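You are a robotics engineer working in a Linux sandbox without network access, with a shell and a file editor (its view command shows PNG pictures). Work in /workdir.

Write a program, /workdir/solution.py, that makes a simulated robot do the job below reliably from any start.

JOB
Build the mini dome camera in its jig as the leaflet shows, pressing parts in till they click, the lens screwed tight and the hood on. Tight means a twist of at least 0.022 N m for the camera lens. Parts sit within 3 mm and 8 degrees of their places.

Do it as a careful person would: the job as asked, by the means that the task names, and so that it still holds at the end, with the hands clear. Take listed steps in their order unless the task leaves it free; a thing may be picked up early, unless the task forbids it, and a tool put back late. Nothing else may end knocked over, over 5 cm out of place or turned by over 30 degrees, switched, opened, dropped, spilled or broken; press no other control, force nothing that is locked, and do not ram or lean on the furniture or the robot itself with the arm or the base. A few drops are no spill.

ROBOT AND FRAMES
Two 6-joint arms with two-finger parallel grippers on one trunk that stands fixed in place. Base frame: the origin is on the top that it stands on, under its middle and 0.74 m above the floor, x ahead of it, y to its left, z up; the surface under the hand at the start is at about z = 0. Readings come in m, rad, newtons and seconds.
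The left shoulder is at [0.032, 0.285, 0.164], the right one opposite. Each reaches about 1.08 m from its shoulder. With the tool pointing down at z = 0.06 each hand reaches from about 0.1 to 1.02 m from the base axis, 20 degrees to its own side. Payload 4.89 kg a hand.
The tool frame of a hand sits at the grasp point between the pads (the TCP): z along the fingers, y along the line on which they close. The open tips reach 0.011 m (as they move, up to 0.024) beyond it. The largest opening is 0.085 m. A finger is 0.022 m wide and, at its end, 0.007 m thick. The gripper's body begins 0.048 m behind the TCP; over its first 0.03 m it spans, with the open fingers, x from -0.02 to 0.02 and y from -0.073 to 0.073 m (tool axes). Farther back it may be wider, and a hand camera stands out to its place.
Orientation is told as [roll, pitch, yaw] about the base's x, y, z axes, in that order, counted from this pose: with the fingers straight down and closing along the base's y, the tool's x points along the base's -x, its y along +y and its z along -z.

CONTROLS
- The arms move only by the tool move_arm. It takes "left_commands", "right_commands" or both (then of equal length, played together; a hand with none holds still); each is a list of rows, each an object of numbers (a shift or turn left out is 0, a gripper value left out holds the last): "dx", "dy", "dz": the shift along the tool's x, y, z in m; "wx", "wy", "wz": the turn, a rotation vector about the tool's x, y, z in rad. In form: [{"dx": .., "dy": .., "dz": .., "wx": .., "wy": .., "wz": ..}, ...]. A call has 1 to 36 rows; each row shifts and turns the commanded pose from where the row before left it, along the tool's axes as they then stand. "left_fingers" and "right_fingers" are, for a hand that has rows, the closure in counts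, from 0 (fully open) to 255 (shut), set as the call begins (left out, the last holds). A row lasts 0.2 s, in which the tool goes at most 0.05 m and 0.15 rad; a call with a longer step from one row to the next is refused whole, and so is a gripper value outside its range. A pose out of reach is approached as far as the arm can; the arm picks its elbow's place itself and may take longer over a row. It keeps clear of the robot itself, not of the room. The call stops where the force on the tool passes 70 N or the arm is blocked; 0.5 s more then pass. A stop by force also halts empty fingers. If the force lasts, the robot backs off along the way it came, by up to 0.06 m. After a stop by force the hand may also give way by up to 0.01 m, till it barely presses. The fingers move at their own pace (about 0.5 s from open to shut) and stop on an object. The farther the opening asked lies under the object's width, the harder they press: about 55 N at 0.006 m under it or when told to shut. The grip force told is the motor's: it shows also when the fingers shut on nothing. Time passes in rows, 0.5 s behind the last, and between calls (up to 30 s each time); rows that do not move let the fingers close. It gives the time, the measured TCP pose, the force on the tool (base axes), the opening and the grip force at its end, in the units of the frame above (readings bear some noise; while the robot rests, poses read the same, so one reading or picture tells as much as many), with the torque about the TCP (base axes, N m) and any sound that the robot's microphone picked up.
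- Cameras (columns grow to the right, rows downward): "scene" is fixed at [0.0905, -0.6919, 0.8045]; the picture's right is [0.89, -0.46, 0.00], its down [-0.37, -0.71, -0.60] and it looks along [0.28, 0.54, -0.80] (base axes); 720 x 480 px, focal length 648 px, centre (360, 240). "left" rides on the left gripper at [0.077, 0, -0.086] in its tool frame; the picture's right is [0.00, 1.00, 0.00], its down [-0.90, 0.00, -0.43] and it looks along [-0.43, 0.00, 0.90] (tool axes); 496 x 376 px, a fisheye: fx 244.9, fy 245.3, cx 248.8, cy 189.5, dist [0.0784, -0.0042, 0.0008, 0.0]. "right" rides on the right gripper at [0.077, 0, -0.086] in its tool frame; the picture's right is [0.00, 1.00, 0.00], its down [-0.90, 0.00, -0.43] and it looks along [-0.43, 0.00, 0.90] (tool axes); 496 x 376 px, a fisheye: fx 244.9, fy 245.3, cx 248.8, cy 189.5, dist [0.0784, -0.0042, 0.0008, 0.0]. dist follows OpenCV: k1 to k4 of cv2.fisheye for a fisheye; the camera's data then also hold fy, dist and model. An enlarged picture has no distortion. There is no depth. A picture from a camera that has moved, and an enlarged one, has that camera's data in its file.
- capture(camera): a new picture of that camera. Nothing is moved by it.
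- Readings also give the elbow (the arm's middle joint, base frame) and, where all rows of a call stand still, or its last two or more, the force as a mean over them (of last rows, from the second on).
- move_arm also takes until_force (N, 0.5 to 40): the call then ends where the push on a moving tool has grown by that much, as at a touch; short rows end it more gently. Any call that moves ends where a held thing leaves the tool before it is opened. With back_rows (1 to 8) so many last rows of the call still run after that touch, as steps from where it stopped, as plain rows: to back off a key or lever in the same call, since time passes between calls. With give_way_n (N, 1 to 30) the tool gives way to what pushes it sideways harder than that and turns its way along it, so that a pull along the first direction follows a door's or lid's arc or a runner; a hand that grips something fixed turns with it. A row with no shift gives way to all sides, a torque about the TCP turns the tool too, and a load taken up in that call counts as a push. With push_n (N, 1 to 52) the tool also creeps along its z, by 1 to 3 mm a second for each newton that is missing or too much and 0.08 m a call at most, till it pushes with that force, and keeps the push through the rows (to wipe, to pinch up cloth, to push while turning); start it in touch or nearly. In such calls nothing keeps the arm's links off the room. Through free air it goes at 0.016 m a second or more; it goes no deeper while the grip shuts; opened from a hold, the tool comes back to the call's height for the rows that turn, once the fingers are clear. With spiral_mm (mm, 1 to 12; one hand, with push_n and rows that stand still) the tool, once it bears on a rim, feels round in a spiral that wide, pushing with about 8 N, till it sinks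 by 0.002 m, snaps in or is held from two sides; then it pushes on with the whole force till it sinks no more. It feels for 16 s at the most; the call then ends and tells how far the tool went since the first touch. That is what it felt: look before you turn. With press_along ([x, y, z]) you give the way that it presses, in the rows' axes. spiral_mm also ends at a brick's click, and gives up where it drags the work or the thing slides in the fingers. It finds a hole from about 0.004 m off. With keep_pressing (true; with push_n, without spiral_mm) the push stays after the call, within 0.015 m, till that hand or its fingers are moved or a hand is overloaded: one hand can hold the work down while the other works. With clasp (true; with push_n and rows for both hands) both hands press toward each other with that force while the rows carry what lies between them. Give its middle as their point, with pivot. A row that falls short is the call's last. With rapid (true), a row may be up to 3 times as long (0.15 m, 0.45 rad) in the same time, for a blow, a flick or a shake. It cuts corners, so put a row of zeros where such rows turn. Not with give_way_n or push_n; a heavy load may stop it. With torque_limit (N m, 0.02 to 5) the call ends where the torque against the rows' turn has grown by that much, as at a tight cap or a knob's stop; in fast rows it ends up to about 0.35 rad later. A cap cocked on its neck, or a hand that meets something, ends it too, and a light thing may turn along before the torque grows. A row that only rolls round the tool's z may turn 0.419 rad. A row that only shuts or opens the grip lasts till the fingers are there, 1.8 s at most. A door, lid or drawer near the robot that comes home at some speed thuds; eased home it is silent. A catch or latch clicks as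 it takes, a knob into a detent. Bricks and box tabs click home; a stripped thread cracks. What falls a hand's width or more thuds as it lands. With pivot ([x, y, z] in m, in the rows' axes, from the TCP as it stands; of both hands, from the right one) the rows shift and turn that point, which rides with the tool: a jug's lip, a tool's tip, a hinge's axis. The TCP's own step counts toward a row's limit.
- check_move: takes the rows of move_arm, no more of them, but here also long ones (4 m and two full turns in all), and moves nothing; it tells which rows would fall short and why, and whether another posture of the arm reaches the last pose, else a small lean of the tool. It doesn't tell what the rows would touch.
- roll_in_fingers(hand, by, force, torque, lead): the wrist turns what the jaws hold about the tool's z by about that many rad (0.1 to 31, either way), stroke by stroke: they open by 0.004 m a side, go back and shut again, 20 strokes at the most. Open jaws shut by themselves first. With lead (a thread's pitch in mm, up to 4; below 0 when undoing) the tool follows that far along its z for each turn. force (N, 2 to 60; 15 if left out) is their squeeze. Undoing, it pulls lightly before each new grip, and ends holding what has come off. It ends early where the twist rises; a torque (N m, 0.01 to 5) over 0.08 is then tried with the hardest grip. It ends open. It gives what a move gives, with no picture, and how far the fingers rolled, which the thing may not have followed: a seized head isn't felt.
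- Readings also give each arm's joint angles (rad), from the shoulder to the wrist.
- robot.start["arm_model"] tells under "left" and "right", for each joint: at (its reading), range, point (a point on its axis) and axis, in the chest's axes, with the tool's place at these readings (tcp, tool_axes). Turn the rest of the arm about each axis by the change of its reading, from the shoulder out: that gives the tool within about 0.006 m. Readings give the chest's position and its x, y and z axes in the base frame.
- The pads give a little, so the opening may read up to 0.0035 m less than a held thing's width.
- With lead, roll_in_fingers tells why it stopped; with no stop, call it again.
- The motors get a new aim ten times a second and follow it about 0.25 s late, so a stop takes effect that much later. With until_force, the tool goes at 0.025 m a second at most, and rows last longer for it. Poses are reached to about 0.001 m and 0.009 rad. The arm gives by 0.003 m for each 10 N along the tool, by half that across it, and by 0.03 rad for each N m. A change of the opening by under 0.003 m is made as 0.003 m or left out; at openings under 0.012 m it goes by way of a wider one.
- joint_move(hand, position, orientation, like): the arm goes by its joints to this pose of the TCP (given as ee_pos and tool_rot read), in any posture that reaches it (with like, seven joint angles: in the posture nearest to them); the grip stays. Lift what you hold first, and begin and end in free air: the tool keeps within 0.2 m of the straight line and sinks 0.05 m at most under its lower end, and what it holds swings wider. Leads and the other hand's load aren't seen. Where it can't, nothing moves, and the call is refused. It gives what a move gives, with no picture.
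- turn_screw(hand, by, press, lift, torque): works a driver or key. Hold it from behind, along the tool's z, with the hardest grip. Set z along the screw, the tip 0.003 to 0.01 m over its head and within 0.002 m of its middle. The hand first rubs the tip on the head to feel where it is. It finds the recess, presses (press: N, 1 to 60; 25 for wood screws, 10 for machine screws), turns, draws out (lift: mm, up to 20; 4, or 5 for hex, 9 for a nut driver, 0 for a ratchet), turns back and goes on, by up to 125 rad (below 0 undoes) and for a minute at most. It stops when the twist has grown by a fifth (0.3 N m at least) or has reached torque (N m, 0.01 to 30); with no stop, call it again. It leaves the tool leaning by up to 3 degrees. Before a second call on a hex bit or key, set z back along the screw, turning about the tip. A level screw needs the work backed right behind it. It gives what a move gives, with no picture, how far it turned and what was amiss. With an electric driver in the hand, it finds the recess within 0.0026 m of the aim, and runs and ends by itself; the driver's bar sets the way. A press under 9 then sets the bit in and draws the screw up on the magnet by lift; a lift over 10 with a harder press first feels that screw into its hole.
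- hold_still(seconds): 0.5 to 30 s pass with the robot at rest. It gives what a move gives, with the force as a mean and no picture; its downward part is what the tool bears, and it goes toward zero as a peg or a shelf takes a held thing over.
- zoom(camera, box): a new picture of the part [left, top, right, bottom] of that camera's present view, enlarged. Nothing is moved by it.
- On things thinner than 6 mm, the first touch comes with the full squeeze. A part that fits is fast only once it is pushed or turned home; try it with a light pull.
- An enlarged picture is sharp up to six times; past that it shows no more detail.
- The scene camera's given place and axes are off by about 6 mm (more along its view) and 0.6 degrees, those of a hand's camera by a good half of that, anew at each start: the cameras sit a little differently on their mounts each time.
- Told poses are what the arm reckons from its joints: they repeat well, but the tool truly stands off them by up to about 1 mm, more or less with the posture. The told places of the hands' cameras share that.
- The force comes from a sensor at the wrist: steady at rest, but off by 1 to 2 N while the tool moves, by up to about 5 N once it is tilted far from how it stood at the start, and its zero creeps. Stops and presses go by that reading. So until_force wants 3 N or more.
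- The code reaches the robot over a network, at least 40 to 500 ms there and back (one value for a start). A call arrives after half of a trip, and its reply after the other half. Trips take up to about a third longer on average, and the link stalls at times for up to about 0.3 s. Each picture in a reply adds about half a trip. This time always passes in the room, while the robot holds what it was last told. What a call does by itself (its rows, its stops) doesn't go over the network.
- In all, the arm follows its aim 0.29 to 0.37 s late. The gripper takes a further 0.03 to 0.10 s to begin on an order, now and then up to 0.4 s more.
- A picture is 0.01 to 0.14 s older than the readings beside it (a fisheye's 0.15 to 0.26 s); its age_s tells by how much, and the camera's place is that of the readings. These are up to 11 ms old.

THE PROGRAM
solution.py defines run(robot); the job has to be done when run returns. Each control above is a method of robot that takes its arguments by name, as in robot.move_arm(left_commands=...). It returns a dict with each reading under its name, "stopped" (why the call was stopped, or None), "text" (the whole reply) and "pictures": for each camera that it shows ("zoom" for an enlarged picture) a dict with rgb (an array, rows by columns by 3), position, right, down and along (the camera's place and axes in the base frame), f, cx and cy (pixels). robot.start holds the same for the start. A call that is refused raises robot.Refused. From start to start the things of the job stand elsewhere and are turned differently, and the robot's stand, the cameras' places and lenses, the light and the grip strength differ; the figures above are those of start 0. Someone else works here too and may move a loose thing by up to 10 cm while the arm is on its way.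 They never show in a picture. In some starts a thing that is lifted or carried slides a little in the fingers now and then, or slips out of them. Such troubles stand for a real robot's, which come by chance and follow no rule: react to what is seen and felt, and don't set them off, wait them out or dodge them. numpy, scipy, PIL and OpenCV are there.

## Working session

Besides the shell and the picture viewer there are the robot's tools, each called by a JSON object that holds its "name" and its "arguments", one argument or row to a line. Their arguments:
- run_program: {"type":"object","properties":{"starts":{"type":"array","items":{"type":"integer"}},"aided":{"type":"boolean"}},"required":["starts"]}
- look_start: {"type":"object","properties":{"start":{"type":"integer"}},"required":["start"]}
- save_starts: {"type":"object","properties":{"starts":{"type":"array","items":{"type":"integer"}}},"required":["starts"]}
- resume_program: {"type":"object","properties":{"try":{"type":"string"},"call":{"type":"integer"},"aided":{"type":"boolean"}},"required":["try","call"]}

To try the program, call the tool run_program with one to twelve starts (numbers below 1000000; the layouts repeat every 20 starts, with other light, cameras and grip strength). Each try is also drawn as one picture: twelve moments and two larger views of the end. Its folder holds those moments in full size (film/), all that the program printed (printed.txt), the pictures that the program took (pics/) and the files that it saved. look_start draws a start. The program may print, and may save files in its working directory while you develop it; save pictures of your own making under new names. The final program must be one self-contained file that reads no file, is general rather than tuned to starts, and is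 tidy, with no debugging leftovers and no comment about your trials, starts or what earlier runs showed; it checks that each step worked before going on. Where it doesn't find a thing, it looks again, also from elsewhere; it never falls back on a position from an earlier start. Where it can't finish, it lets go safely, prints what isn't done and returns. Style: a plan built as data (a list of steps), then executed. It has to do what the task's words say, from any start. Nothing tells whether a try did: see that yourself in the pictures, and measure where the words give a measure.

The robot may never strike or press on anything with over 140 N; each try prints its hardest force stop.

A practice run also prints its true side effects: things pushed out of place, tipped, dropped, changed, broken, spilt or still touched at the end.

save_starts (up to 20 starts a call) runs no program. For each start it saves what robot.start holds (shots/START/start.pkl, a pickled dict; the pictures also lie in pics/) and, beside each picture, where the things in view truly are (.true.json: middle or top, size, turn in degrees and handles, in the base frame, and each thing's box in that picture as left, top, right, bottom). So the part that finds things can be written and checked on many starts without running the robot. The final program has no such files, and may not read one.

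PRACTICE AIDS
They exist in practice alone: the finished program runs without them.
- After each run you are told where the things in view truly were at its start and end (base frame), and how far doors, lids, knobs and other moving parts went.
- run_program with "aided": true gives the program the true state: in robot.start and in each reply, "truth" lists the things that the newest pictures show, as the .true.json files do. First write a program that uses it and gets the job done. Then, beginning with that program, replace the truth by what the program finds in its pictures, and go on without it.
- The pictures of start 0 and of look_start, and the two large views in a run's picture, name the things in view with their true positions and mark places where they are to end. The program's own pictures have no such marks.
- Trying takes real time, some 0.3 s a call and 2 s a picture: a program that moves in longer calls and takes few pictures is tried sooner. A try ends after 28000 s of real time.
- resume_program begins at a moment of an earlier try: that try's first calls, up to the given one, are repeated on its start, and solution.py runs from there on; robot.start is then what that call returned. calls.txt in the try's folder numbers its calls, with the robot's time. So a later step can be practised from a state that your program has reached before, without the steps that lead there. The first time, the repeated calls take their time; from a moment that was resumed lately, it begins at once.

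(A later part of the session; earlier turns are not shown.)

```bash
cd /workdir/dev; cat c_view.py d_arms.py
```

```text
# ---------------------------------------------------------------- pictures and fitting shapes to them

# Colours as log(red / green), log(blue / green) and log(brightness), each against the kit board's: mean, then spread.
COLOURS = {
    "board": ((0.00, 0.00, 0.00), (0.04, 0.04, 0.35)),
    "pale": ((0.17, -0.18, 0.15), (0.05, 0.07, 0.40)),
    "dark": ((0.11, -0.08, -1.00), (0.07, 0.08, 0.42)),
    "blue": ((-0.10, 0.24, -0.50), (0.10, 0.11, 0.40)),
    "gold": ((0.34, -0.80, -0.45), (0.10, 0.28, 0.50)),
    "green": ((-0.40, -0.48, -0.70), (0.22, 0.16, 0.45)),
    "orange": ((0.74, -0.56, -0.35), (0.14, 0.18, 0.45)),
    "red": ((0.65, -0.12, -0.45), (0.24, 0.08, 0.45)),
}
LOOKS = {"white": "pale", "cream": "pale", "metal": "pale", "glass": "dark"}


def board_colour(pictures):
    """The kit board's colour as one camera shows it: the bluest large area in its pictures."""
    pixels = np.vstack([cv2.blur(rgb, (7, 7))[::4, ::4].reshape(-1, 3) for rgb in pictures]) + 6.0
    blueness = pixels[:, 2] / pixels[:, 1]
    return np.median(pixels[blueness > np.percentile(blueness, 96) * 0.975], axis=0)


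def sample(image, pixels):
    """The image's values at pixel positions, given as an array (rows, columns, 2)."""
    pixels = pixels.astype(np.float32) - 0.5
    return cv2.remap(image, pixels[..., 0], pixels[..., 1], cv2.INTER_LINEAR, borderMode=cv2.BORDER_REPLICATE)


def cut_out(maps, corner, size):
    """A window of the maps, with zeros where it lies outside them."""
    window = np.zeros((len(maps), *size[::-1]), np.float32)
    low, high = np.clip([corner, corner + size], 0, maps.shape[:0:-1])
    if (high > low).all():
        (left, top), (right, bottom) = low - corner, high - corner
        window[:, top:bottom, left:right] = maps[:, low[1]:high[1], low[0]:high[0]]
    return window


def camera_pose(picture):
    axes = np.transpose([picture["right"], picture["down"], picture["along"]])
    return pose(picture["position"], Rotation.from_matrix(axes).as_matrix())


class View:
    """An enlarged picture of a hand camera, with the bodies that stood in its way."""

    def __init__(self, picture, mount, bodies=(), board_colour=None):
        self.told = camera_pose(picture)
        self.camera = self.told @ mount
        self.focal, self.centre = picture["f"], np.array([picture["cx"], picture["cy"]])
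        self.rgb = np.ascontiguousarray(picture["rgb"])
        self.size = np.array(self.rgb.shape[1::-1])
        self.bodies, self.board_colour = list(bodies), board_colour
        self.tone = cv2.GaussianBlur(np.sqrt(self.rgb.astype(np.float32) + 4), (0, 0), 1.0)
        self.grain = float(np.median(np.linalg.norm(np.diff(self.tone, axis=0), axis=2))) + 0.004

    @property
    def eye(self):
        return self.camera[:3, 3]

    def relative_to(self, origin):
        """The same view, told in another frame."""
        view = copy(self)
        view.camera = inverse(origin) @ self.camera
        view.bodies = [(shape, inverse(origin) @ place) for shape, place in self.bodies]
        return view

    def project(self, points, camera=None):
        local = apply(inverse(self.camera if camera is None else camera), points)
        return self.centre + self.focal * local[..., :2] / local[..., 2:]

    def on_level(self, pixels, z):
        """Where the rays through these pixels meet the level z."""
        flat = (np.asarray(pixels, float) - self.centre) / self.focal
        rays = np.concatenate([flat, np.ones_like(flat[..., :1])], -1) @ self.camera[:3, :3].T
        return self.eye + rays * (z - self.eye[2]) / rays[..., 2:]

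    def covers(self, pixels, margin=3):
        return ((pixels > margin) & (pixels < self.size - margin)).all(-1)

    def sees(self, point, margin=0):
        return self.pixel_size(point) > 0 and bool(self.covers(self.project(point), margin))

    def pixel_size(self, point):
        return float((point - self.eye) @ self.camera[:3, 2]) / self.focal

    @cached_property
    def colour_maps(self):
        """For each colour, how likely each pixel is to have it."""
        logs = np.log((cv2.GaussianBlur(self.rgb.astype(np.float32), (0, 0), 1.0) + 6) / np.float32(self.board_colour))
        hue = np.stack([logs[..., 0] - logs[..., 1], logs[..., 2] - logs[..., 1], logs.mean(2)])
        odds = np.array([(1 + (((hue - mean[:, None, None]) / spread[:, None, None]) ** 2).sum(0) / 8) ** -5.5 / spread.prod()
                         for mean, spread in np.float32(list(COLOURS.values()))])
        return np.float16(odds / odds.sum(0))

    def colour_map(self, colour):
        return np.float32(self.colour_maps[list(COLOURS).index(colour)])

    @lru_cache(maxsize=6)
    def clues(self, shrink):
        """Shrunk maps of edges in eight directions and of the colours: above zero for, below zero against."""
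        def shrunk(image):
            return cv2.resize(image, None, fx=1 / shrink, fy=1 / shrink, interpolation=cv2.INTER_AREA)

        across, down = (cv2.Sobel(shrunk(self.tone), -1, *order) / 8 for order in ((1, 0), (0, 1)))
        cosine, sine = (across ** 2 - down ** 2).sum(2), 2 * (across * down).sum(2)
        power, near = np.hypot(cosine, sine) + 1e-9, np.ones((3, 3))
        ridges = power / (power + (4 * self.grain) ** 2 * shrink) * power / cv2.dilate(power, near)
        facing = [np.maximum(0, cosine * np.cos(a) + sine * np.sin(a)) / power for a in np.arange(8) * np.pi / 4]
        edges = [cv2.GaussianBlur(cv2.dilate(np.float32(ridges * each ** 2), near), (0, 0), 1.0) for each in facing]
        colours = [shrunk(self.colour_map(colour)) for colour in COLOURS]
        return np.array([np.float16(layer - 0.3) for layer in edges + colours])

    def patches(self, colour, z, size):
        """The middle, on the level z, and the length of each patch that has a colour, in shade or under glare too."""
        masks = [cv2.morphologyEx(self.colour_map(colour), cv2.MORPH_CLOSE, np.ones((5, 5))) > 0.5]
        masks += [self.colour_map("board") < 0.5] * (colour in ("dark", "pale"))
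        if colour == "dark":
            span = int(1.2 * size / self.pixel_size(self.on_level(self.centre, z)))
            masks.append(cv2.morphologyEx(np.log(self.tone.mean(2)), cv2.MORPH_BLACKHAT, np.ones((span, span))) > 0.17)
        for mask in masks:
            mask = cv2.morphologyEx(np.uint8(mask), cv2.MORPH_OPEN, np.ones((3, 3)))
            for border in cv2.findContours(mask, cv2.RETR_LIST, cv2.CHAIN_APPROX_SIMPLE)[0]:
                middle, radius = cv2.minEnclosingCircle(border)
                if -cv2.contourArea(border, True) > (0.1 if colour == "orange" else 0.7) * radius ** 2:
                    point = self.on_level(middle, z)
                    yield point, 2 * radius * self.pixel_size(point)

    def spill(self, shape, place, colour):
        """How much of a colour shows just outside a shape, where there should be none."""
        rim = cv2.convexHull(np.float32(self.project(apply(place, shape.corners))))[:, 0]
        rim = np.vstack([rim, (rim + np.roll(rim, 1, 0)) / 2])
        middle = (rim.min(0) + rim.max(0)) / 2
        return float(sample(self.colour_map(colour), (middle + 1.3 * (rim - middle))[None]).mean())

    def faces_of(self, shape, place, count, others=()):
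        """Pixels of visible surface points, their colours, and weights that add up to the share that nothing hides."""
        points, faces = shape.scatter(count)
        points, keep = apply(place, points), shape.faces_toward(place, self.eye)[faces]
        keep[keep] = in_sight(points[keep], self.eye, [(shape, place)])
        colours = np.array([list(COLOURS).index(LOOKS.get(paint, paint)) for paint in shape.paints[faces[keep]]], int)
        weights = np.bincount(colours)[colours] ** -0.5
        free = in_sight(points[keep], self.eye, [*self.bodies, *others])
        return self.project(points[keep][free]), colours[free], weights[free] / (weights.sum() + 1e-9)

    def evidence(self, shape, place, offsets, others=()):
        """How far the picture speaks for the shape lying at each of the offsets from a place."""
        middle = apply(place, shape.middle) if shape.radius < 0.1 else self.on_level(self.centre, place[2, 3])
        size = min(shape.radius, 55 * MM)
        shrink = max(1.0, round(size / self.pixel_size(middle) / 15) / 2)
        _, pixels, normals = self.edges_of(shape, place, 50 * shape.radius / size, others, margin=-200)
        dots, colours, weights = self.faces_of(shape, place, 200, others)
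        layers = np.r_[np.round(np.arctan2(normals[:, 1], normals[:, 0]) * 8 / np.pi).astype(int) % 8, 8 + colours]
        weights = np.r_[np.full(len(pixels), 0.6 * weights.sum() / (len(pixels) + 5)), 0.4 * weights].astype(np.float32)
        spots = (np.clip(np.vstack([pixels, dots]), -200, self.size + 200) // shrink).astype(int)
        shifts = np.round((self.project(middle + offsets) - self.project(middle)) / shrink).astype(int)
        if not len(spots):
            return np.zeros(len(offsets))
        corner, window = spots.min(0) + shifts.min(0), np.ptp(shifts, axis=0) + 1
        maps = cut_out(self.clues(shrink), corner, np.ptp(spots, axis=0) + window)
        spots, shifts = spots - spots.min(0), shifts - shifts.min(0)
        total = np.tensordot(weights, sliding_window_view(maps, window[::-1], (1, 2))[layers, spots[:, 1], spots[:, 0]], 1)
        return total[shifts[:, 1], shifts[:, 0]]

    def edges_of(self, shape, place, count, others=(), margin=3):
        """Visible outline points of a shape (its own frame), their pixels and their normals there."""
        points, directions = outline(shape, place, self.eye, 2 * np.pi * shape.radius / count)
        world = apply(place, points)
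        pixels = self.project(world)
        keep = self.covers(pixels, margin)
        keep[keep] = in_sight(world[keep], self.eye, [*self.bodies, *others, (shape, place)])
        along = unit(self.project(apply(place, points + 1e-4 * directions)) - pixels)
        return points[keep], pixels[keep], along[keep][:, ::-1] * [1, -1]

    def nearest_edges(self, pixels, normals, reach):
        """For each outline point: how far along its normal the picture has an edge, and how clear it is."""
        steps = np.arange(-np.ceil(reach) - 2, np.ceil(reach) + 2.1, 0.5)
        line = pixels[:, None] + steps[:, None] * normals[:, None]
        aside = (normals[:, ::-1] * [1.5, -1.5])[:, None]
        tones = (sample(self.tone, line - aside) + sample(self.tone, line) + sample(self.tone, line + aside)) / 3
        slope = np.linalg.norm(tones[:, 2:] - tones[:, :-2], axis=2)
        before, here, after = slope[:, :-2], slope[:, 1:-1], slope[:, 2:]
        offsets = steps[2:-2]
        clearness = here ** 2 / (here ** 2 + (4 * self.grain) ** 2)
        merit = ((here >= before) & (here > after)) * clearness * here ** 0.4 * np.exp(-(offsets / reach) ** 2)
        best = np.arange(len(pixels)), merit.argmax(1)
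        bend = np.minimum(before[best] - 2 * here[best] + after[best], -1e-9)
        found = offsets[best[1]] + np.clip(0.25 * (before[best] - after[best]) / bend, -0.5, 0.5)
        return found, clearness[best] * (merit[best] > 0)


def adjust(shape, views, arrange, spreads, reaches, others=(), start=None, count=110):
    """Finds the values for which arrange(values) -> (pose, cameras) lays the shape on the pictures' edges.

    spreads tells how far each value is expected to lie from zero. Also gives the share of the outline that is met.
    """
    values, spreads, support = np.zeros(len(spreads)) if start is None else start, np.asarray(spreads, float), 0.0
    for reach in reaches:
        place, cameras = arrange(values)
        pairs = []
        for number, (view, camera) in enumerate(zip(views, cameras)):
            view.camera = camera
            points, pixels, normals = view.edges_of(shape, place, count, others)
            if len(points):
                found, clearness = view.nearest_edges(pixels, normals, reach)
                pairs.append((number, points, normals, (pixels * normals).sum(1) + found, clearness))
        if not pairs:
            return values, 0.0

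        def misses(trial):
            place, cameras = arrange(trial)
            return np.concatenate([(views[n].project(apply(place, points), cameras[n]) * normals).sum(1) - aim
                                   for n, points, normals, aim, _ in pairs])

        clearness = np.concatenate([pair[-1] for pair in pairs])
        miss = misses(values)
        slopes = np.stack([(misses(values + 1e-5 * row) - miss) / 1e-5 for row in np.eye(len(values))], 1)
        step = np.zeros(len(values))
        for _ in range(4):
            weights = 0.1 * clearness / (1 + ((miss + slopes @ step) / (0.3 * reach)) ** 2)
            step = -np.linalg.solve(slopes.T @ (weights[:, None] * slopes) + np.diag(spreads ** -2),
                                    slopes.T @ (weights * miss) + values / spreads ** 2)
        values = values + step
        support = float(np.mean(clearness * np.exp(-((miss + slopes @ step) / 1.5) ** 2)))
    for view, camera in zip(views, arrange(values)[1]):
        view.camera = camera
    return values, support


def refine(shape, place, views, spreads, slack, others=()):
    """The pose that fits the pictures best, from one that is off by the slack at most, and its merit from 0 to 1."""
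    centred, cameras = place @ pose(shape.middle), [view.camera for view in views]

    def arrange(values):
        return nudged(centred, values) @ pose(-shape.middle), cameras

    reach = np.clip(slack / min(view.pixel_size(centred[:3, 3]) for view in views), 3, 25)
    values, support = adjust(shape, views, arrange, spreads, np.geomspace(reach, 2, 6), others)
    place, agreement, count = arrange(values)[0], 0.0, 1e-6
    for view in views:
        dots, colours, weights = view.faces_of(shape, place, 300, others)
        inside = view.covers(dots)
        columns, rows = dots[inside].astype(int).T
        agreement += weights[inside] @ view.colour_maps[colours[inside], rows, columns]
        count += weights[inside].sum()
    return place, (0.65 * support + 0.35 * agreement / count) * min(1.0, count / 0.6)


def best(fits):
    return max(fits, key=lambda fit: fit[1], default=(None, 0.0))


def lattice(span, step, heights=(0.0,)):
    side = np.arange(-span, span + step / 2, step)
    return np.stack(np.meshgrid(side, side, heights), -1).reshape(-1, 3)


def match(shape, guesses, offsets, views, spreads, others=(), tries=3):
    """The best pose, and its merit, among guesses that may each be shifted by one of the offsets."""
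    ranked = []
    for place in guesses:
        near = [view for view in views if view.sees(apply(place, shape.middle))]
        if near:
            total = sum(view.evidence(shape, place, offsets, others) for view in near) / len(near)
            total -= np.abs(offsets[:, 2])
            ranked.append((total.max(), shifted(place, offsets[total.argmax()]), near))
    ranked.sort(key=lambda entry: -entry[0])
    slack = 0.13 * min(shape.radius, 55 * MM)
    return best(refine(shape, place, near, spreads, slack, others) for _, place, near in ranked[:tries])


# ---------------------------------------------------------------- the arms

STILL = {"dz": 0.0}
WRIST = -0.24 * Z     # in the tool's frame
ELBOW_ROOM = 0.26     # how far a wrist has to keep from the axis of either shoulder
WIDE_OPEN = 85 * MM
LIGHT, FIRM = 3.3 * MM, 7 * MM           # grips, by how far the fingers aim under a part's width
GIVE = MM * np.array([0.1, 0.1, 0.28])   # of an arm, for each newton across and along the tool


def tool_down(position, yaw=0.0):
    return pose(position, turn(yaw * Z) @ np.diag([-1.0, 1.0, -1.0]))


def tip_length(opening):
    """How far the fingertips reach beyond the tool's origin at an opening."""
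    return MM * np.interp(opening / MM, [0, 8, 18, 35, 52, 68, 85], [24, 24.4, 24.2, 23.3, 20.6, 16.8, 11.1])


@cache
def hand_boxes(opening):
    """The gripper as boxes (low corner, high corner) in the tool's frame."""
    side, tip = opening / 2 / MM, tip_length(opening) / MM
    finger = [((-11, side, tip - 6), (11, side + 7, tip)), ((-11, side, tip - 42), (11, side + 13, tip - 6)),
              ((-14, side + 2, tip - 62), (14, side + 31, tip - 40))]
    mirrored = [((low[0], -high[1], low[2]), (high[0], -low[1], high[2])) for low, high in finger]
    knuckles = 63 + 0.28 * side
    body = [((-20, -knuckles, -95), (20, knuckles, -46)), ((-40, -42, -310), (40, 42, -85)),
            ((-55, -30, -122), (-30, 30, -83)), ((38, -20, -135), (100, 20, -80))]
    return MM * np.array(finger + mirrored + body)


@cache
def hand_points(opening):
    """Points on the gripper's boxes, closest together on the fingertips."""
    clouds = []
    for number, (low, high) in enumerate(hand_boxes(opening)):
        spacing = 2.5 * MM if number in (0, 3) else 8 * MM if number < 6 else 25 * MM
        lines = [np.linspace(start, end, int((end - start) / spacing) + 2) for start, end in zip(low, high)]
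        grid = np.stack(np.meshgrid(*lines), -1).reshape(-1, 3)
        clouds.append(grid[(np.isclose(grid, low) | np.isclose(grid, high)).sum(1) > 1])
    return np.vstack(clouds)


class Arm:
    """One arm: its kinematics, its readings and its straight moves."""

    def __init__(self, robot, readings, side):
        self.robot, self.readings, self.side = robot, readings, side
        self.sign = 1 if side == "left" else -1
        model, real = readings["arm_model"][side], [0, 1, 3, 4, 5, 6]
        chest = pose(readings["chest position"], np.transpose(readings["chest axes"]))
        self.zero, self.limits = np.array(model["at"])[real], np.array(model["range"])[real]
        self.points = apply(chest, model["point"])[real]
        self.axes = unit(np.array(model["axis"])[real]) @ chest[:3, :3].T
        self.rest = chest @ pose(model["tcp"], Rotation.from_matrix(np.transpose(model["tool_axes"])).as_matrix())
        self.lens = readings["pictures"][side]
        self.camera_on_tool = inverse(self.tool) @ camera_pose(self.lens)
        self.shoulders = self.points[0] * np.array([[1, 1, 0], [1, -1, 0]])
        self.mount, self.board_colour = np.eye(4), None
        self.blocked = []                          # tool poses that it didn't get to
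        self.unloaded = np.zeros(3)                # what the wrist's force reads in free air
        self.part = self.grip = self.hold = None   # what the hand holds, how, and its pose in the tool's frame

    def reading(self, name):
        return np.array(self.readings[f"{self.side}_{name}"])

    @property
    def tool(self):
        lean = Rotation.from_euler("xyz", self.reading("tool_rot")).as_matrix()
        return pose(self.reading("ee_pos"), lean @ tool_down((0, 0, 0))[:3, :3])

    @property
    def opening(self):
        return float(self.reading("grip_width"))

    @property
    def gripping(self):
        return self.opening > 1.5 * MM and self.reading("gripper_force") > 5

    @property
    def load(self):
        return self.reading("contact_force") - self.unloaded

    @property
    def twist(self):
        return self.reading("ft_torque")[2]

    @property
    def fingers(self):
        boxes = hand_boxes(self.opening)[:6] / MM
        return Shape(*(block(*(high - low)[:2], low[2], high[2], "dark", (low + high)[:2] / 2) for low, high in boxes)), self.tool

    def forward(self, joints):
        """The tool's pose, and each joint's axis and a point on it."""
        chain, axes, points = np.eye(4), [], []
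        for axis, point, rotation in zip(self.axes, self.points, turn((joints - self.zero)[:, None] * self.axes)):
            axes.append(chain[:3, :3] @ axis)
            points.append(apply(chain, point))
            chain = chain @ pose(point - rotation @ point, rotation)
        return chain @ self.rest, np.array(axes), np.array(points)

    def outward(self, tool):
        """The shift that brings the wrist far enough from the shoulders."""
        spans = apply(tool, WRIST) * [1, 1, 0] - self.shoulders
        return (unit(spans) * np.maximum(0, ELBOW_ROOM - np.linalg.norm(spans, axis=1))[:, None]).sum(0)

    def solve(self, goal, margin=0.12):
        """The joint angles that put the tool at the goal, or None where they would be near a limit."""
        joints = self.zero.copy()
        for weight in [0] * 3 + [1] * 14:
            tool, axes, points = self.forward(joints)
            swing = Rotation.from_matrix(shortest_turn(tool[:3, 2], goal[:3, 2])).as_rotvec()
            miss = np.r_[goal[:3, 3] - tool[:3, 3], weight * swing]
            if weight and np.linalg.norm(miss) < 1e-3:
                roll = turn_between(tool, goal) @ axes[5]
                joints[5] = (joints[5] + roll + np.pi) % (2 * np.pi) - np.pi
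                return joints if (np.abs(joints - self.limits.mean(1)) < np.ptp(self.limits, axis=1) / 2 - margin).all() else None
            slopes = np.vstack([np.cross(axes, tool[:3, 3] - points).T, axes.T])
            step = np.linalg.solve(slopes.T @ slopes + 1e-5 * np.eye(6), slopes.T @ miss)
            joints += step / max(1.0, np.abs(step).max() / 0.6)
        return None

    def way(self, goals, stride=0.035):
        """Poses that lead straight from goal to goal, rolling the way round that the wrist allows."""
        way, wrist = [self.tool], self.reading("joint angles")[-1]
        sense = np.sign(self.axes[5] @ self.rest[:3, 2])
        for goal in goals:
            here = way[-1]
            swing = Rotation.from_matrix(shortest_turn(here[:3, 2], goal[:3, 2])).as_rotvec()
            roll = turn_between(pose(rotation=turn(swing) @ here[:3, :3]), goal) @ goal[:3, 2]
            joints = self.solve(goal, margin=0)
            if joints is not None:
                roll += 2 * np.pi * round((sense * (joints[5] - wrist) - roll) / (2 * np.pi))
                wrist = joints[5]
            count = int(np.ceil(max(distance(here, goal) / stride, np.hypot(np.linalg.norm(swing), roll) / 0.14)))
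            way += [nudged(here, share * np.r_[goal[:3, 3] - here[:3, 3], swing]) @ spin(share * roll)
                    for share in np.linspace(0, 1, count + 1)[1:]]
        return way

    def call(self, control, **arguments):
        reply = getattr(self.robot, control)(**arguments)
        self.readings.update((name, value) for name, value in reply.items() if name.startswith(("left_", "right_")))
        for line in reply["text"].splitlines():
            if line.startswith("heard"):
                self.readings["clicks"] += line.count("snap") - line.count("pop")
        return reply

    def play(self, rows, opening=None, **options):
        if opening is not None:
            options[f"{self.side}_fingers"] = int(np.clip(round(255 * (1 - opening / WIDE_OPEN)), 0, 255))
        for first in range(0, len(rows), 36):
            reply = self.call("move_arm", **{f"{self.side}_commands": rows[first:first + 36]}, **options)
            if reply["stopped"]:
                break
        return reply

    def follow(self, way, **options):
        """Goes along the poses; tells whether the tool got to the last."""
        steps = [inverse(before) @ after for before, after in zip(way, way[1:])]
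        rows = [dict(zip(("dx", "dy", "dz", "wx", "wy", "wz"), np.r_[step[:3, 3], turn_between(np.eye(4), step)].tolist()))
                for step in steps]
        reply = self.play(rows + [STILL] * 2, **options)
        return (not reply["stopped"] and distance(self.tool, way[-1]) < 8 * MM
                and np.linalg.norm(turn_between(self.tool, way[-1])) < 0.05)

    def move(self, *goals, stride=0.035, **options):
        return self.follow(self.way(goals, stride), **options)

    def feel_to(self, goal, force=6):
        """Goes gently toward the goal; tells whether it got there without meeting anything."""
        return self.move(goal, stride=0.004, until_force=force)

    def settle(self, goal):
        """Sways about a goal in free air, less and less, so that no joint sticks short of it."""
        aim = goal
        for _ in range(3):
            self.move(*(shifted(aim, np.full(3, sway * MM)) for sway in (1.3, -1.1, 0.9, -0.7, 0.5, -0.3, 0)), until_force=8)
            miss = np.r_[goal[:3, 3] - self.tool[:3, 3], turn_between(self.tool, goal)]
            if np.linalg.norm(miss * [1, 1, 0.5, 0.04, 0.04, 0.04]) < 0.4 * MM:
                break
            aim = nudged(self.tool, 0.8 * miss)
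        self.unloaded = self.reading("contact_force")

    def set_opening(self, opening):
        self.play([STILL] * 3, max(0.0, opening))

    def grip_lightly(self, width):
        """Closes the fingers on something of this width, bit by bit, till they press on it."""
        for bits in (1, 2, 3):
            self.set_opening(width - bits * LIGHT)
            if self.reading("gripper_force") > 10:
                break

    def bear(self, force, roll=0.0):
        """Shifts the tool so that it bears down with about this force and not sideways; it may roll clockwise meanwhile."""
        self.move(nudged(self.tool, np.r_[GIVE * (self.load - force * Z), -roll * Z]))

    def feel_round(self):
        """Feels in a spiral for a hole below."""
        self.play([STILL] * 5, push_n=10, spiral_mm=3, press_along=(-self.tool[2, :3]).tolist())

    def twists_at_rest(self, count):
        return [self.call("hold_still", seconds=0.5)[f"{self.side}_ft_torque"][2] for _ in range(count)]

    def look(self, point, radius):
        """An enlarged picture of what lies within the radius of a point."""
        ray = apply(inverse(self.tool @ self.camera_on_tool @ self.mount), point)
        off_axis = angle_between(ray, Z)
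        bent = off_axis * (1 + sum(k * off_axis ** (2 * n + 2) for n, k in enumerate(self.lens["dist"])))
        middle = np.array([self.lens["cx"], self.lens["cy"]]) + self.lens["f"] * bent * unit(ray[:2])
        size = np.array(self.lens["rgb"].shape[1::-1])
        half = int(np.clip(self.lens["f"] * radius / np.linalg.norm(ray), 42, size[1] / 2 - 1))
        middle = np.clip(middle, half, size - half).astype(int)
        picture = self.call("zoom", camera=self.side, box=np.r_[middle - half, middle + half].tolist())["pictures"]["zoom"]
        return View(picture, self.mount, [self.fingers], self.board_colour)
```

```bash
cd /workdir/dev; cat e_bench.py f_grips.py
```

```text
# ---------------------------------------------------------------- finding things

RESTING = (3 * MM, 3 * MM, 3 * MM, 0.12, 0.12, 0.2)   # how far a fit may stray from its guess
LEVEL = (3 * MM, 3 * MM, 0.3 * MM, 0.002, 0.002, 0.1)
UNMOVED = (1.5 * MM, 1.5 * MM, 0.1 * MM, 0.001, 0.001, 0.02)
GLIMPSED, FOUND, SURE = 0.35, 0.5, 0.68               # merits
MIDWAY = np.array([0.38, 0, 0])                       # where both arms reach well


def resting_turns(part, attitudes):
    """The different looks of a part in these attitudes, as rotation matrices."""
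    for down in attitudes:
        axial = abs(down[2]) > 0.99
        span = 2 * np.pi if not axial else 2 * np.pi / part.symmetry if part.symmetry else 0.1
        for yaw in np.arange(0, span - 0.01, np.pi / 12):
            yield turn(yaw * Z) @ shortest_turn(down, -Z)


def leaning_turns(rotation, leans=(0.22, 0.44)):
    return [turn(lean * way) @ rotation for lean in leans for way in circle(1, 0, count=8)]


class Bench:
    """What is known to lie where."""

    def __init__(self):
        self.places, self.last_seen = {}, {}
        self.fitted, self.lifted = [BASE], set()
        self.fumbles = Counter()   # how often each pinch didn't hold
        self.board = self.leaflet = None
        self.stands = np.empty((0, 3))

    def ground(self, points):
        """The height of the table, the kit board or the camera's decks under the points."""
        if self.board is None:
            return np.full(np.shape(points)[:-1], BOARD_TOP)
        local = apply(inverse(self.board), points) - KIT_BOARD.middle
        on_board = (np.abs(local[..., :2]) < KIT_BOARD.corners.max(0)[:2] - KIT_BOARD.middle[:2] + MM).all(-1)
        off_axis = np.linalg.norm((points - self.places[BASE][:3, 3])[..., :2], axis=-1)
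        decks = [MM * height * (off_axis < MM * radius) for part, radius, height in DECKS if part in self.fitted]
        return BOARD_TOP * on_board + np.max(decks, 0)

    def behind_leaflet(self, points, beside=5 * MM):
        """How deep the points lie in the space that the leaning leaflet and the wall behind it take."""
        local = apply(inverse(self.leaflet), points)
        depth = local @ np.array([np.sin(np.pi / 3), 0, -np.cos(np.pi / 3)]) + 2 * MM
        back, width, top = LEAFLET.corners.max(0)
        depth = np.minimum(np.minimum(depth, top - local[..., 2]), width + beside - np.abs(local[..., 1]))
        return np.maximum(depth, local[..., 0] - back - 15 * MM)

    def middle(self, part):
        return apply(self.places[part], part.shape.middle)

    def lose(self, part):
        self.last_seen[part] = self.middle(part)
        del self.places[part]

    def bodies(self, without=()):
        return [(part.shape, place) for part, place in self.places.items() if part not in without]

    def points(self, without=()):
        """Points on the stands and the parts."""
        return np.vstack([self.stands, *(apply(place, part.cloud) for part, place in self.places.items() if part not in without)])

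    def free_spot(self, part):
        """A point on the kit board with room for a part and a hand, within easy reach."""
        spots = apply(self.board, [(x, y, 0) for x in np.arange(-0.03, 0.15, 0.02) for y in np.arange(-0.28, 0.29, 0.02)])
        room = cKDTree(self.points(without=[part])[:, :2]).query(spots[:, :2])[0]
        return spots[np.argmax(np.minimum(room, part.shape.radius + 0.05) - 0.05 * np.linalg.norm(spots - MIDWAY, axis=1))]

    def resting(self, part, rotation, point):
        """The pose of a part that rests, turned so, with its middle over a point."""
        beneath = self.stands[np.linalg.norm(self.stands[:, :2] - point[:2], axis=1) < 0.55 * part.shape.radius]
        level = max([self.ground(point), *beneath[:, 2]])
        middle = rotation @ part.shape.middle
        return pose([*(point - middle)[:2], level - (part.shape.corners @ rotation[2]).min()], rotation)

    def level_off(self, part, place):
        """The exact resting pose where the part is close to one, else its pose as it is."""
        turns = np.array([(place @ turned)[:3, :3] for turned in part.spins(360)])
        downs = np.einsum("tij,aj->tai", turns, part.attitudes)
        number, attitude = np.unravel_index(downs[..., 2].argmin(), downs.shape[:2])
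        down, middle = downs[number, attitude], apply(place, part.shape.middle)
        rested = self.resting(part, shortest_turn(down, -Z) @ turns[number], middle)
        near = angle_between(down, -Z) < 0.1 and np.linalg.norm(apply(rested, part.shape.middle) - middle) < 2.2 * MM
        return rested if near else place @ pose(rotation=place[:3, :3].T @ turns[number])

    def lying_on(self, part):
        """The loose parts that reach over a part, so that it can't be lifted."""
        below = apply(self.places[part], part.cloud)
        plan = cKDTree(below[:, :2])
        for other, place in self.places.items():
            if other is not part and other not in self.fitted:
                above = apply(place, other.cloud)
                apart, nearest = plan.query(above[:, :2], distance_upper_bound=1.5 * MM)
                over = np.isfinite(apart)
                if over.sum() > 10 and np.mean(above[over, 2] - below[nearest[over], 2]) > 0:
                    yield other

    def taken(self, point, part):
        """Whether the leaflet or another known part explains what shows at a point."""
        if self.leaflet is not None and self.behind_leaflet(point, 0) > 0:
            return True
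        may_lie_on = list(self.places) if part is RING else [RING] * (part is CIRCUIT_BOARD)
        if part in self.lifted:
            may_lie_on += [other for other in self.fitted if not other.paint == part.paint == "dark"]
        return any(other not in (part, *may_lie_on) and other.shape.radius > 0.6 * part.shape.radius
                   and np.linalg.norm((apply(place, other.cloud) - point)[:, :2], axis=1).min() < 0.2 * part.shape.radius
                   for other, place in self.places.items())

    def clues_to(self, part, views, thorough=True):
        """Points where patches of the part's colour, or of its dark end, show in its size."""
        points, size = [], 2 * part.shape.radius
        colours = [part.paint] + ["dark"] * (part is HOOD or (thorough and part is POWER_MODULE))
        for view, colour in product(views, colours):
            least = 0.55 if colour == "dark" and part is not HOOD else 0.3
            for point, length in view.patches(colour, BOARD_TOP + part.shape.middle[2], size):
                point = view.on_level(view.project(point), self.ground(point) + part.shape.middle[2])
                if least * size < length < 1.35 * size and not self.taken(point, part):
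                    points.append((abs(np.log(length / (0.9 * size))), point))
        chosen = []
        for _, point in sorted(points, key=lambda entry: entry[0]):
            if all(np.linalg.norm(point - other) > 0.25 * size for other in chosen):
                chosen.append(point)
        return chosen

    def fit(self, part, views, point, thorough, believed=None):
        """The part's best pose near a point, and its merit."""
        radius, others = part.shape.radius, self.bodies(without=[part])
        offsets = lattice(0.6 * radius + 3 * MM, radius / 20, np.arange(-8 * MM, 13 * MM, max(2 * MM, radius / 12)))

        def best_of(rotations, guesses=()):
            guesses = [*guesses, *(self.resting(part, rotation, point) for rotation in rotations)]
            place, merit = match(part.shape, guesses, offsets, views, RESTING, others)
            if place is None:
                return None, 0.0
            spill = min((view.spill(part.shape, place, part.paint) for view in views if view.sees(point)), default=0)
            sunk = (self.resting(part, place[:3, :3], apply(place, part.shape.middle)) - place)[2, 3] / MM
            doubts = 0.25 * spill * (part.paint == "dark") + 0.08 * np.clip(sunk - 1, 0, 1) + 0.04 * max(0.0, -place[2, 2])
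            return place, merit - doubts

        usual = part.attitudes[:4] if thorough or part.paint != "dark" else part.attitudes[:1]
        fits = [best_of(resting_turns(part, [down])) for down in usual]
        if believed is not None:
            fits += [best_of([], [believed])]
        if thorough and best(fits)[1] < SURE:
            fits += [best_of(resting_turns(part, part.attitudes[4:]))]
        if (thorough or part is RING) and 0 < best(fits)[1] < SURE:
            fits += [best_of(leaning_turns(best(fits)[0][:3, :3]))]
        return best(fits)

    def spot(self, parts, views, thorough):
        """Notes where each of the missing among some parts shows best; of look-alikes at one spot, the best fit gets it."""
        parts = [part for part in parts if part not in self.places]
        fits = [(*self.fit(part, views, point, thorough), part)
                for part in parts for point in self.clues_to(part, views, thorough)]
        for place, merit, part in sorted(fits, key=lambda fit: -fit[1]):
            if merit > FOUND and part not in self.places and not self.taken(apply(place, part.shape.middle), part):
                self.places[part] = place

    def find_base(self, views):
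        """The base's pose and its merit; the gland tells how it is turned."""
        rough = best(match(BASE.shape, [self.resting(BASE, np.eye(3), point)], lattice(40 * MM, 2 * MM), views, LEVEL)
                     for point in self.clues_to(BASE, views))
        if rough[0] is None:
            return rough
        turned = [rough[0] @ spin(yaw) for yaw in np.arange(-0.56, 0.57, 0.07)]
        return best([rough, match(BASE.shape, turned, lattice(2 * MM, 2 * MM), views, LEVEL)])

    def find_fixtures(self, views):
        base = self.places[BASE]
        values, _ = adjust(KIT_BOARD, views, lambda values: (nudged(base, values), [view.camera for view in views]),
                           LEVEL, (16, 10, 6, 3), count=500)
        self.board = nudged(base, values)
        self.stands = apply(self.board, STANDS.cloud())
        guess = self.board @ pose([240 * MM, 0, -BOARD_TOP])
        offsets = lattice(0.12, 2 * MM) @ self.board[:3, :3].T
        offsets = offsets[np.abs(offsets @ self.board[:3, 0]) < 19 * MM]
        views = [view for view in views if view.on_level(view.centre, 0)[0] > self.board[0, 3] + 0.1]
        total = sum(view.evidence(LEAFLET, guess, offsets) for view in views)
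        self.leaflet = refine(LEAFLET, shifted(guess, offsets[total.argmax()]), views, LEVEL, 4 * MM)[0]


def fit_mount(views, base):
    """How a camera really sits on its hand, from its pictures of the base; also the base's pose and the fit's support."""
    spreads = np.array([5 * MM, 5 * MM, 0.05 * MM, 1e-5, 1e-5, 0.05, 3.5 * MM, 3.5 * MM, 6 * MM, 0.005, 0.005, 0.005])
    base = pose([*base[:2, 3], BOARD_TOP], turn(turn_between(np.eye(4), base) * Z))
    middle, spots = apply(base, BASE.shape.middle), []
    for view in views:
        sight = unit(view.eye - middle) * np.linalg.norm(view.eye - middle) / 0.2
        guesses = [shifted(base, nearer * MM * sight) for nearer in range(-12, 13, 3)]
        place, _ = match(BASE.shape, guesses, lattice(22 * MM, 0.5 * MM), [view], (4 * MM,) * 3 + LEVEL[3:], tries=4)
        spots.append(apply(inverse(view.camera) @ place, BASE.shape.middle))

    def arrange(values):
        return nudged(base, values[:6]), [view.told @ nudged(np.eye(4), values[6:]) for view in views]

    def misses(values):
        place, cameras = arrange(values)
        expected = np.array([apply(inverse(camera) @ place, BASE.shape.middle) for camera in cameras])
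        ranges = np.linalg.norm(expected, axis=1) - np.linalg.norm(spots, axis=1)
        return np.r_[np.ravel(unit(expected) - unit(np.array(spots))) / 0.002, ranges / (1.5 * MM), values / spreads]

    rough = least_squares(misses, np.zeros(12), x_scale=spreads, loss="soft_l1").x
    deeper = np.r_[np.zeros(6), 3 * MM * unit(spots[2]), np.zeros(3)]
    values, support = best(adjust(BASE.shape, views, arrange, spreads, (5, 4, 3, 3, 2, 2), start=start, count=150)
                           for start in (rough, rough + deeper, rough - deeper))
    base, cameras = arrange(values)
    yaw, _ = adjust(BASE_MARKS, views, lambda yaw: (base @ spin(yaw[0]), cameras), [0.1], (16, 12, 8, 5, 3, 2),
                    [(BASE.shape, base)], count=400)
    return nudged(np.eye(4), values[6:]), base @ spin(yaw[0]), support


# ---------------------------------------------------------------- choosing grips

ROOM = 5 * MM         # clearance beyond this brings nothing
MOST_TILT = 0.8       # of the tool, from straight down


@dataclass(frozen=True, eq=False)
class Grip:
    """A pinch with the tool's pose in the part's frame, and how second-rate the hold is."""
    pinch: Pinch
    tool: np.ndarray
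    cost: float = 0.0

    @property
    def width(self):
        return self.pinch.width * MM

    @property
    def openings(self):
        """Holding, and let go."""
        return self.width, min(WIDE_OPEN, max(self.width + 8 * MM, 14 * MM))


@dataclass(frozen=True, eq=False)
class Stance:
    """An arm with a grip on a part that has a pose."""
    arm: Arm
    grip: Grip
    place: np.ndarray

    @property
    def tool(self):
        return self.place @ self.grip.tool


def hand_gap(tool, opening, points):
    """The least distance between a gripper and some points, as far as it matters; below zero inside."""
    local, least = apply(inverse(tool), points), ROOM
    for boxes in np.split(hand_boxes(opening), [6]):
        near = local
        for axis, low, high in zip(range(3), boxes.min((0, 1)) - ROOM, boxes.max((0, 1)) + ROOM):
            near = near[(near[:, axis] > low) & (near[:, axis] < high)]
        beyond = np.abs(near[:, None] - boxes.mean(1)) - np.ptp(boxes, axis=1) / 2
        beyond = beyond[beyond.max(2) < ROOM]
        least = (np.linalg.norm(np.maximum(beyond, 0), axis=1) + np.minimum(beyond.max(1), 0)).min(initial=least)
    return least


def squeeze_cost(gap):
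    return np.inf if gap < 0.7 * MM else 1.5 * (1 - min(gap, ROOM) / ROOM) ** 2


def strain(arm, tool):
    """The cost of a pose for an arm; infinite out of its reach."""
    cramped = arm.outward(tool).any() or np.linalg.norm((tool[:3, 3] - arm.shoulders[1])[:2]) < ELBOW_ROOM + 0.03
    joints = None if cramped else arm.solve(tool)
    if joints is None:
        return np.inf
    across = max(0.0, -arm.sign * tool[1, 3])
    doubt = sum(max(0.0, 1 - np.linalg.norm(apply(tool, WRIST) - apply(before, WRIST)) / 0.2) for before in arm.blocked)
    return 0.03 * joints[5] ** 2 + 6 * across ** 2 + 4 * doubt


def cheapest(options, finish, patience=np.inf):
    """Of (cost, option) pairs, the one that costs least with what finish(option) -> (cost, result) adds.

    patience limits how many more options are tried once one works fairly well.
    """
    winner = np.inf, None
    for cost, option in sorted(options, key=lambda entry: entry[0]):
        if cost + 0.05 >= winner[0] or patience < 0:
            break
        extra, result = finish(option)
        if cost + extra < winner[0]:
            winner = cost + extra, result
        patience -= winner[0] < cost + 4
    return winner


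@cache
def grips_on(part):
    """Every grip that touches the part with the pads alone."""
    grips = []
    for pinch in part.pinches:
        width = pinch.width * MM
        cloud = part.cloud[::1 + len(part.cloud) // 3000]
        first = -Z if abs(pinch.closing[2]) < 0.5 else unit(np.cross(pinch.closing, Y))
        for degrees in (*range(0, 360, 15), 7, -7, 83, -83, 97, -97):
            along = turn(np.radians(degrees) * pinch.closing) @ first
            for closing, aside, shallow in product((pinch.closing, -pinch.closing), (0, -8, 8), (0, 1.2)):
                axes = np.transpose([np.cross(closing, along), closing, along])
                offset = [aside * MM, 0, (pinch.depth - shallow) * MM - tip_length(width)]
                tool = pose(np.array(pinch.middle) * MM + axes @ offset, axes)
                if pinch.depth - shallow >= 0.9 and hand_gap(tool, width + 1.5 * MM, cloud) > 0:
                    release = squeeze_cost(hand_gap(tool, Grip(pinch, tool).openings[1], cloud))
                    grips.append(Grip(pinch, tool, pinch.cost + 0.05 * abs(aside) + 0.7 * shallow + release))
    return [grip for grip in grips if grip.cost < np.inf]


class Site:
    """A place for a part and what stands round it: tells what each grip costs there."""

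    def __init__(self, bench, part, place, any_yaw=False):
        self.bench, self.part, self.known = bench, part, {}
        self.places = place @ np.array(part.spins(16 if abs(place[2, 2]) > 0.99 else 48))
        if any_yaw:
            middle = apply(place, part.shape.middle)
            self.places = np.array([pose(middle) @ spin(yaw) @ pose(-middle) @ place for yaw in np.arange(12) * np.pi / 6])
        points = bench.points(without=[part])
        aside = np.linalg.norm(points[:, :2] - place[:2, 3], axis=1) - part.shape.radius
        sparse = (aside < 25 * MM) | (np.arange(len(points)) % 4 == 0)
        self.obstacles = points[sparse & (aside < 0.07 + 1.5 * np.maximum(0, points[:, 2] - place[2, 3]))]

    def crowding(self, tool, openings):
        """The cost of how near the hand comes to things; infinite where it would touch one."""
        gap = ROOM
        for opening in openings:
            points = apply(tool, hand_points(opening))
            if (points[:, 2] - self.bench.ground(points)).min() < 0.5 * MM:
                return np.inf
            obstacles = self.obstacles[self.obstacles[:, 2] > points[:, 2].min() - ROOM]
            gap = min(gap, -self.bench.behind_leaflet(points).max() - 4 * MM, hand_gap(tool, opening, obstacles))
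        return squeeze_cost(gap)

    def tilt_costs(self, grip):
        """For each of the part's like poses, the cost of the tool's tilt."""
        tilts = np.arccos(np.clip(-(self.places @ grip.tool)[:, 2, 2], -1, 1))
        return np.where(tilts > MOST_TILT, np.inf, 4 * tilts ** 2)

    def stance(self, arm, grip):
        """The cost and the best of the stances that the part's symmetry allows with a grip."""
        if grip not in self.known:
            self.known[grip] = [(cost + self.crowding(place @ grip.tool, grip.openings), place)
                                for cost, place in zip(self.tilt_costs(grip), self.places) if cost < np.inf]
        doubt = 0.5 * max(0, self.bench.fumbles[grip.pinch] - 1)
        return cheapest([(cost + doubt + 0.03 * (1 + (place @ grip.tool)[0, 0]), place) for cost, place in self.known[grip]],
                        lambda place: (strain(arm, place @ grip.tool), Stance(arm, grip, place)), patience=3)

    def stances(self, arm, count):
        """So many of the best (cost, stance) pairs for an arm with each pinch."""
        found = {pinch: [] for pinch in self.part.pinches}
        for grip in sorted(grips_on(self.part), key=lambda grip: grip.cost + self.tilt_costs(grip).min()):
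            if len(found[grip.pinch]) < count:
                cost, stance = self.stance(arm, grip)
                found[grip.pinch] += [(grip.cost + cost, stance)] if stance else []
        return sum(found.values(), [])


def direct(start, end, arms):
    """The stances in which one arm takes a part at one site and sets it at another, or None."""
    def finish(option):
        arm, grip, tilts = option
        cost, take = start.stance(arm, grip)
        more, put = end.stance(arm, grip) if take else (np.inf, None)
        return cost + more - tilts, [take, put]

    tilts = [(grip, start.tilt_costs(grip).min() + end.tilt_costs(grip).min()) for grip in grips_on(start.part)]
    return cheapest([(grip.cost + tilt, (arm, grip, tilt)) for grip, tilt in tilts for arm in arms], finish, patience=60)[1]


def meeting(site, giver, taker):
    """The cost, and the stances in which a part goes from the grip of one stance to that of another, above a site."""
    give, take = giver.grip, taker.grip

    def finish(turned):
        other = turned @ take.tool
        gap = min(min(hand_gap(give.tool, mine, apply(other, hand_points(theirs))),
                      hand_gap(other, theirs, apply(give.tool, hand_points(mine))))
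                  for mine, theirs in zip(give.openings, take.openings[::-1]))
        if squeeze_cost(gap) == np.inf:
            return np.inf, None
        down = unit(give.tool[:3, 2] + other[:3, 2])
        across = giver.arm.sign * unit(other[:3, 2] - give.tool[:3, 2])
        upright = np.array([np.cross(across, -down), across, -down])

        def locate(place):
            pair = [Stance(giver.arm, give, place), Stance(taker.arm, take, place @ turned)]
            return sum(strain(each.arm, each.tool) + site.crowding(each.tool, each.grip.openings) for each in pair), pair

        cost, pair = cheapest([(0.4 * abs(yaw) + 3 * z, pose(site.places[0][:3, 3] + z * Z, turn(yaw * Z) @ upright))
                               for yaw in (0, -0.5, 0.5) for z in (0.14, 0.22)], locate)
        return cost + squeeze_cost(gap), pair

    options = []
    for turned in site.part.spins(8):
        other = turned @ take.tool
        spread = angle_between(give.tool[:3, 2], other[:3, 2])
        if 1.2 < spread < 2.6:
            options.append((0.5 * abs(give.tool[:3, 1] @ other[:3, 1]) + (spread - np.pi / 2) ** 2, turned))
    return cheapest(options, finish)


def handed_over(start, end, arms):
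    """The stances in which one arm takes a part and gives it, and the other receives it and sets it, or None."""
    between, options = Site(start.bench, start.part, pose(MIDWAY)), []

    def finish(option):
        cost, pair = meeting(between, *option)
        return cost, pair and [option[0], *pair, option[1]]

    for giver, taker in (arms, arms[::-1]):
        options += [(cost + more, (take, put))
                    for (cost, take), (more, put) in product(start.stances(giver, 50), end.stances(taker, 16))]
    return cheapest(options, finish, patience=150)[1]


def route(bench, part, end, arms, any_yaw=False):
    sites = Site(bench, part, bench.places[part]), Site(bench, part, end, any_yaw)
    return direct(*sites, arms) or handed_over(*sites, arms)


def route_aside(bench, part, arms):
    """The stances in which a part gets to a free spot, as nearly upright as it can, or None."""
    spot = bench.free_spot(part)
    for down in sorted(part.attitudes[:4], key=lambda down: down[2]):
        stances = route(bench, part, bench.resting(part, shortest_turn(down, -Z), spot), arms, any_yaw=True)
        if stances:
            return stances
    return None


def drag_for(bench, part, arms):
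    """An arm, its pose with shut fingertips on top of a part, and the shift that draws the part toward room; or None."""
    site, cloud = Site(bench, part, bench.places[part]), apply(bench.places[part], part.cloud)
    top, points = cloud[cloud[:, 2] > cloud[:, 2].max() - MM], bench.points(without=[part])
    point = top[np.linalg.norm(top - top.mean(0), axis=1).argmin()]
    hurdles = cKDTree(points[points[:, 2] > cloud[:, 2].min() + 2.5 * MM, :2])

    def finish(option):
        arm, tool, shift = option
        return sum(strain(arm, each) + site.crowding(each, [0]) for each in (tool, shifted(tool, shift))), option

    options = []
    for shift in circle(25 * MM, 0, count=16):
        room = hurdles.query(np.linspace(point, point + shift, 6)[:, :2])[0]
        options += [(np.mean(0.05 / (room + MM)), (arm, tool_down(point + tip_length(0) * Z, yaw), shift))
                    for arm in arms for yaw in np.arange(-1.5, 1.6, 0.5)]
    return cheapest(options, finish)[1]
```

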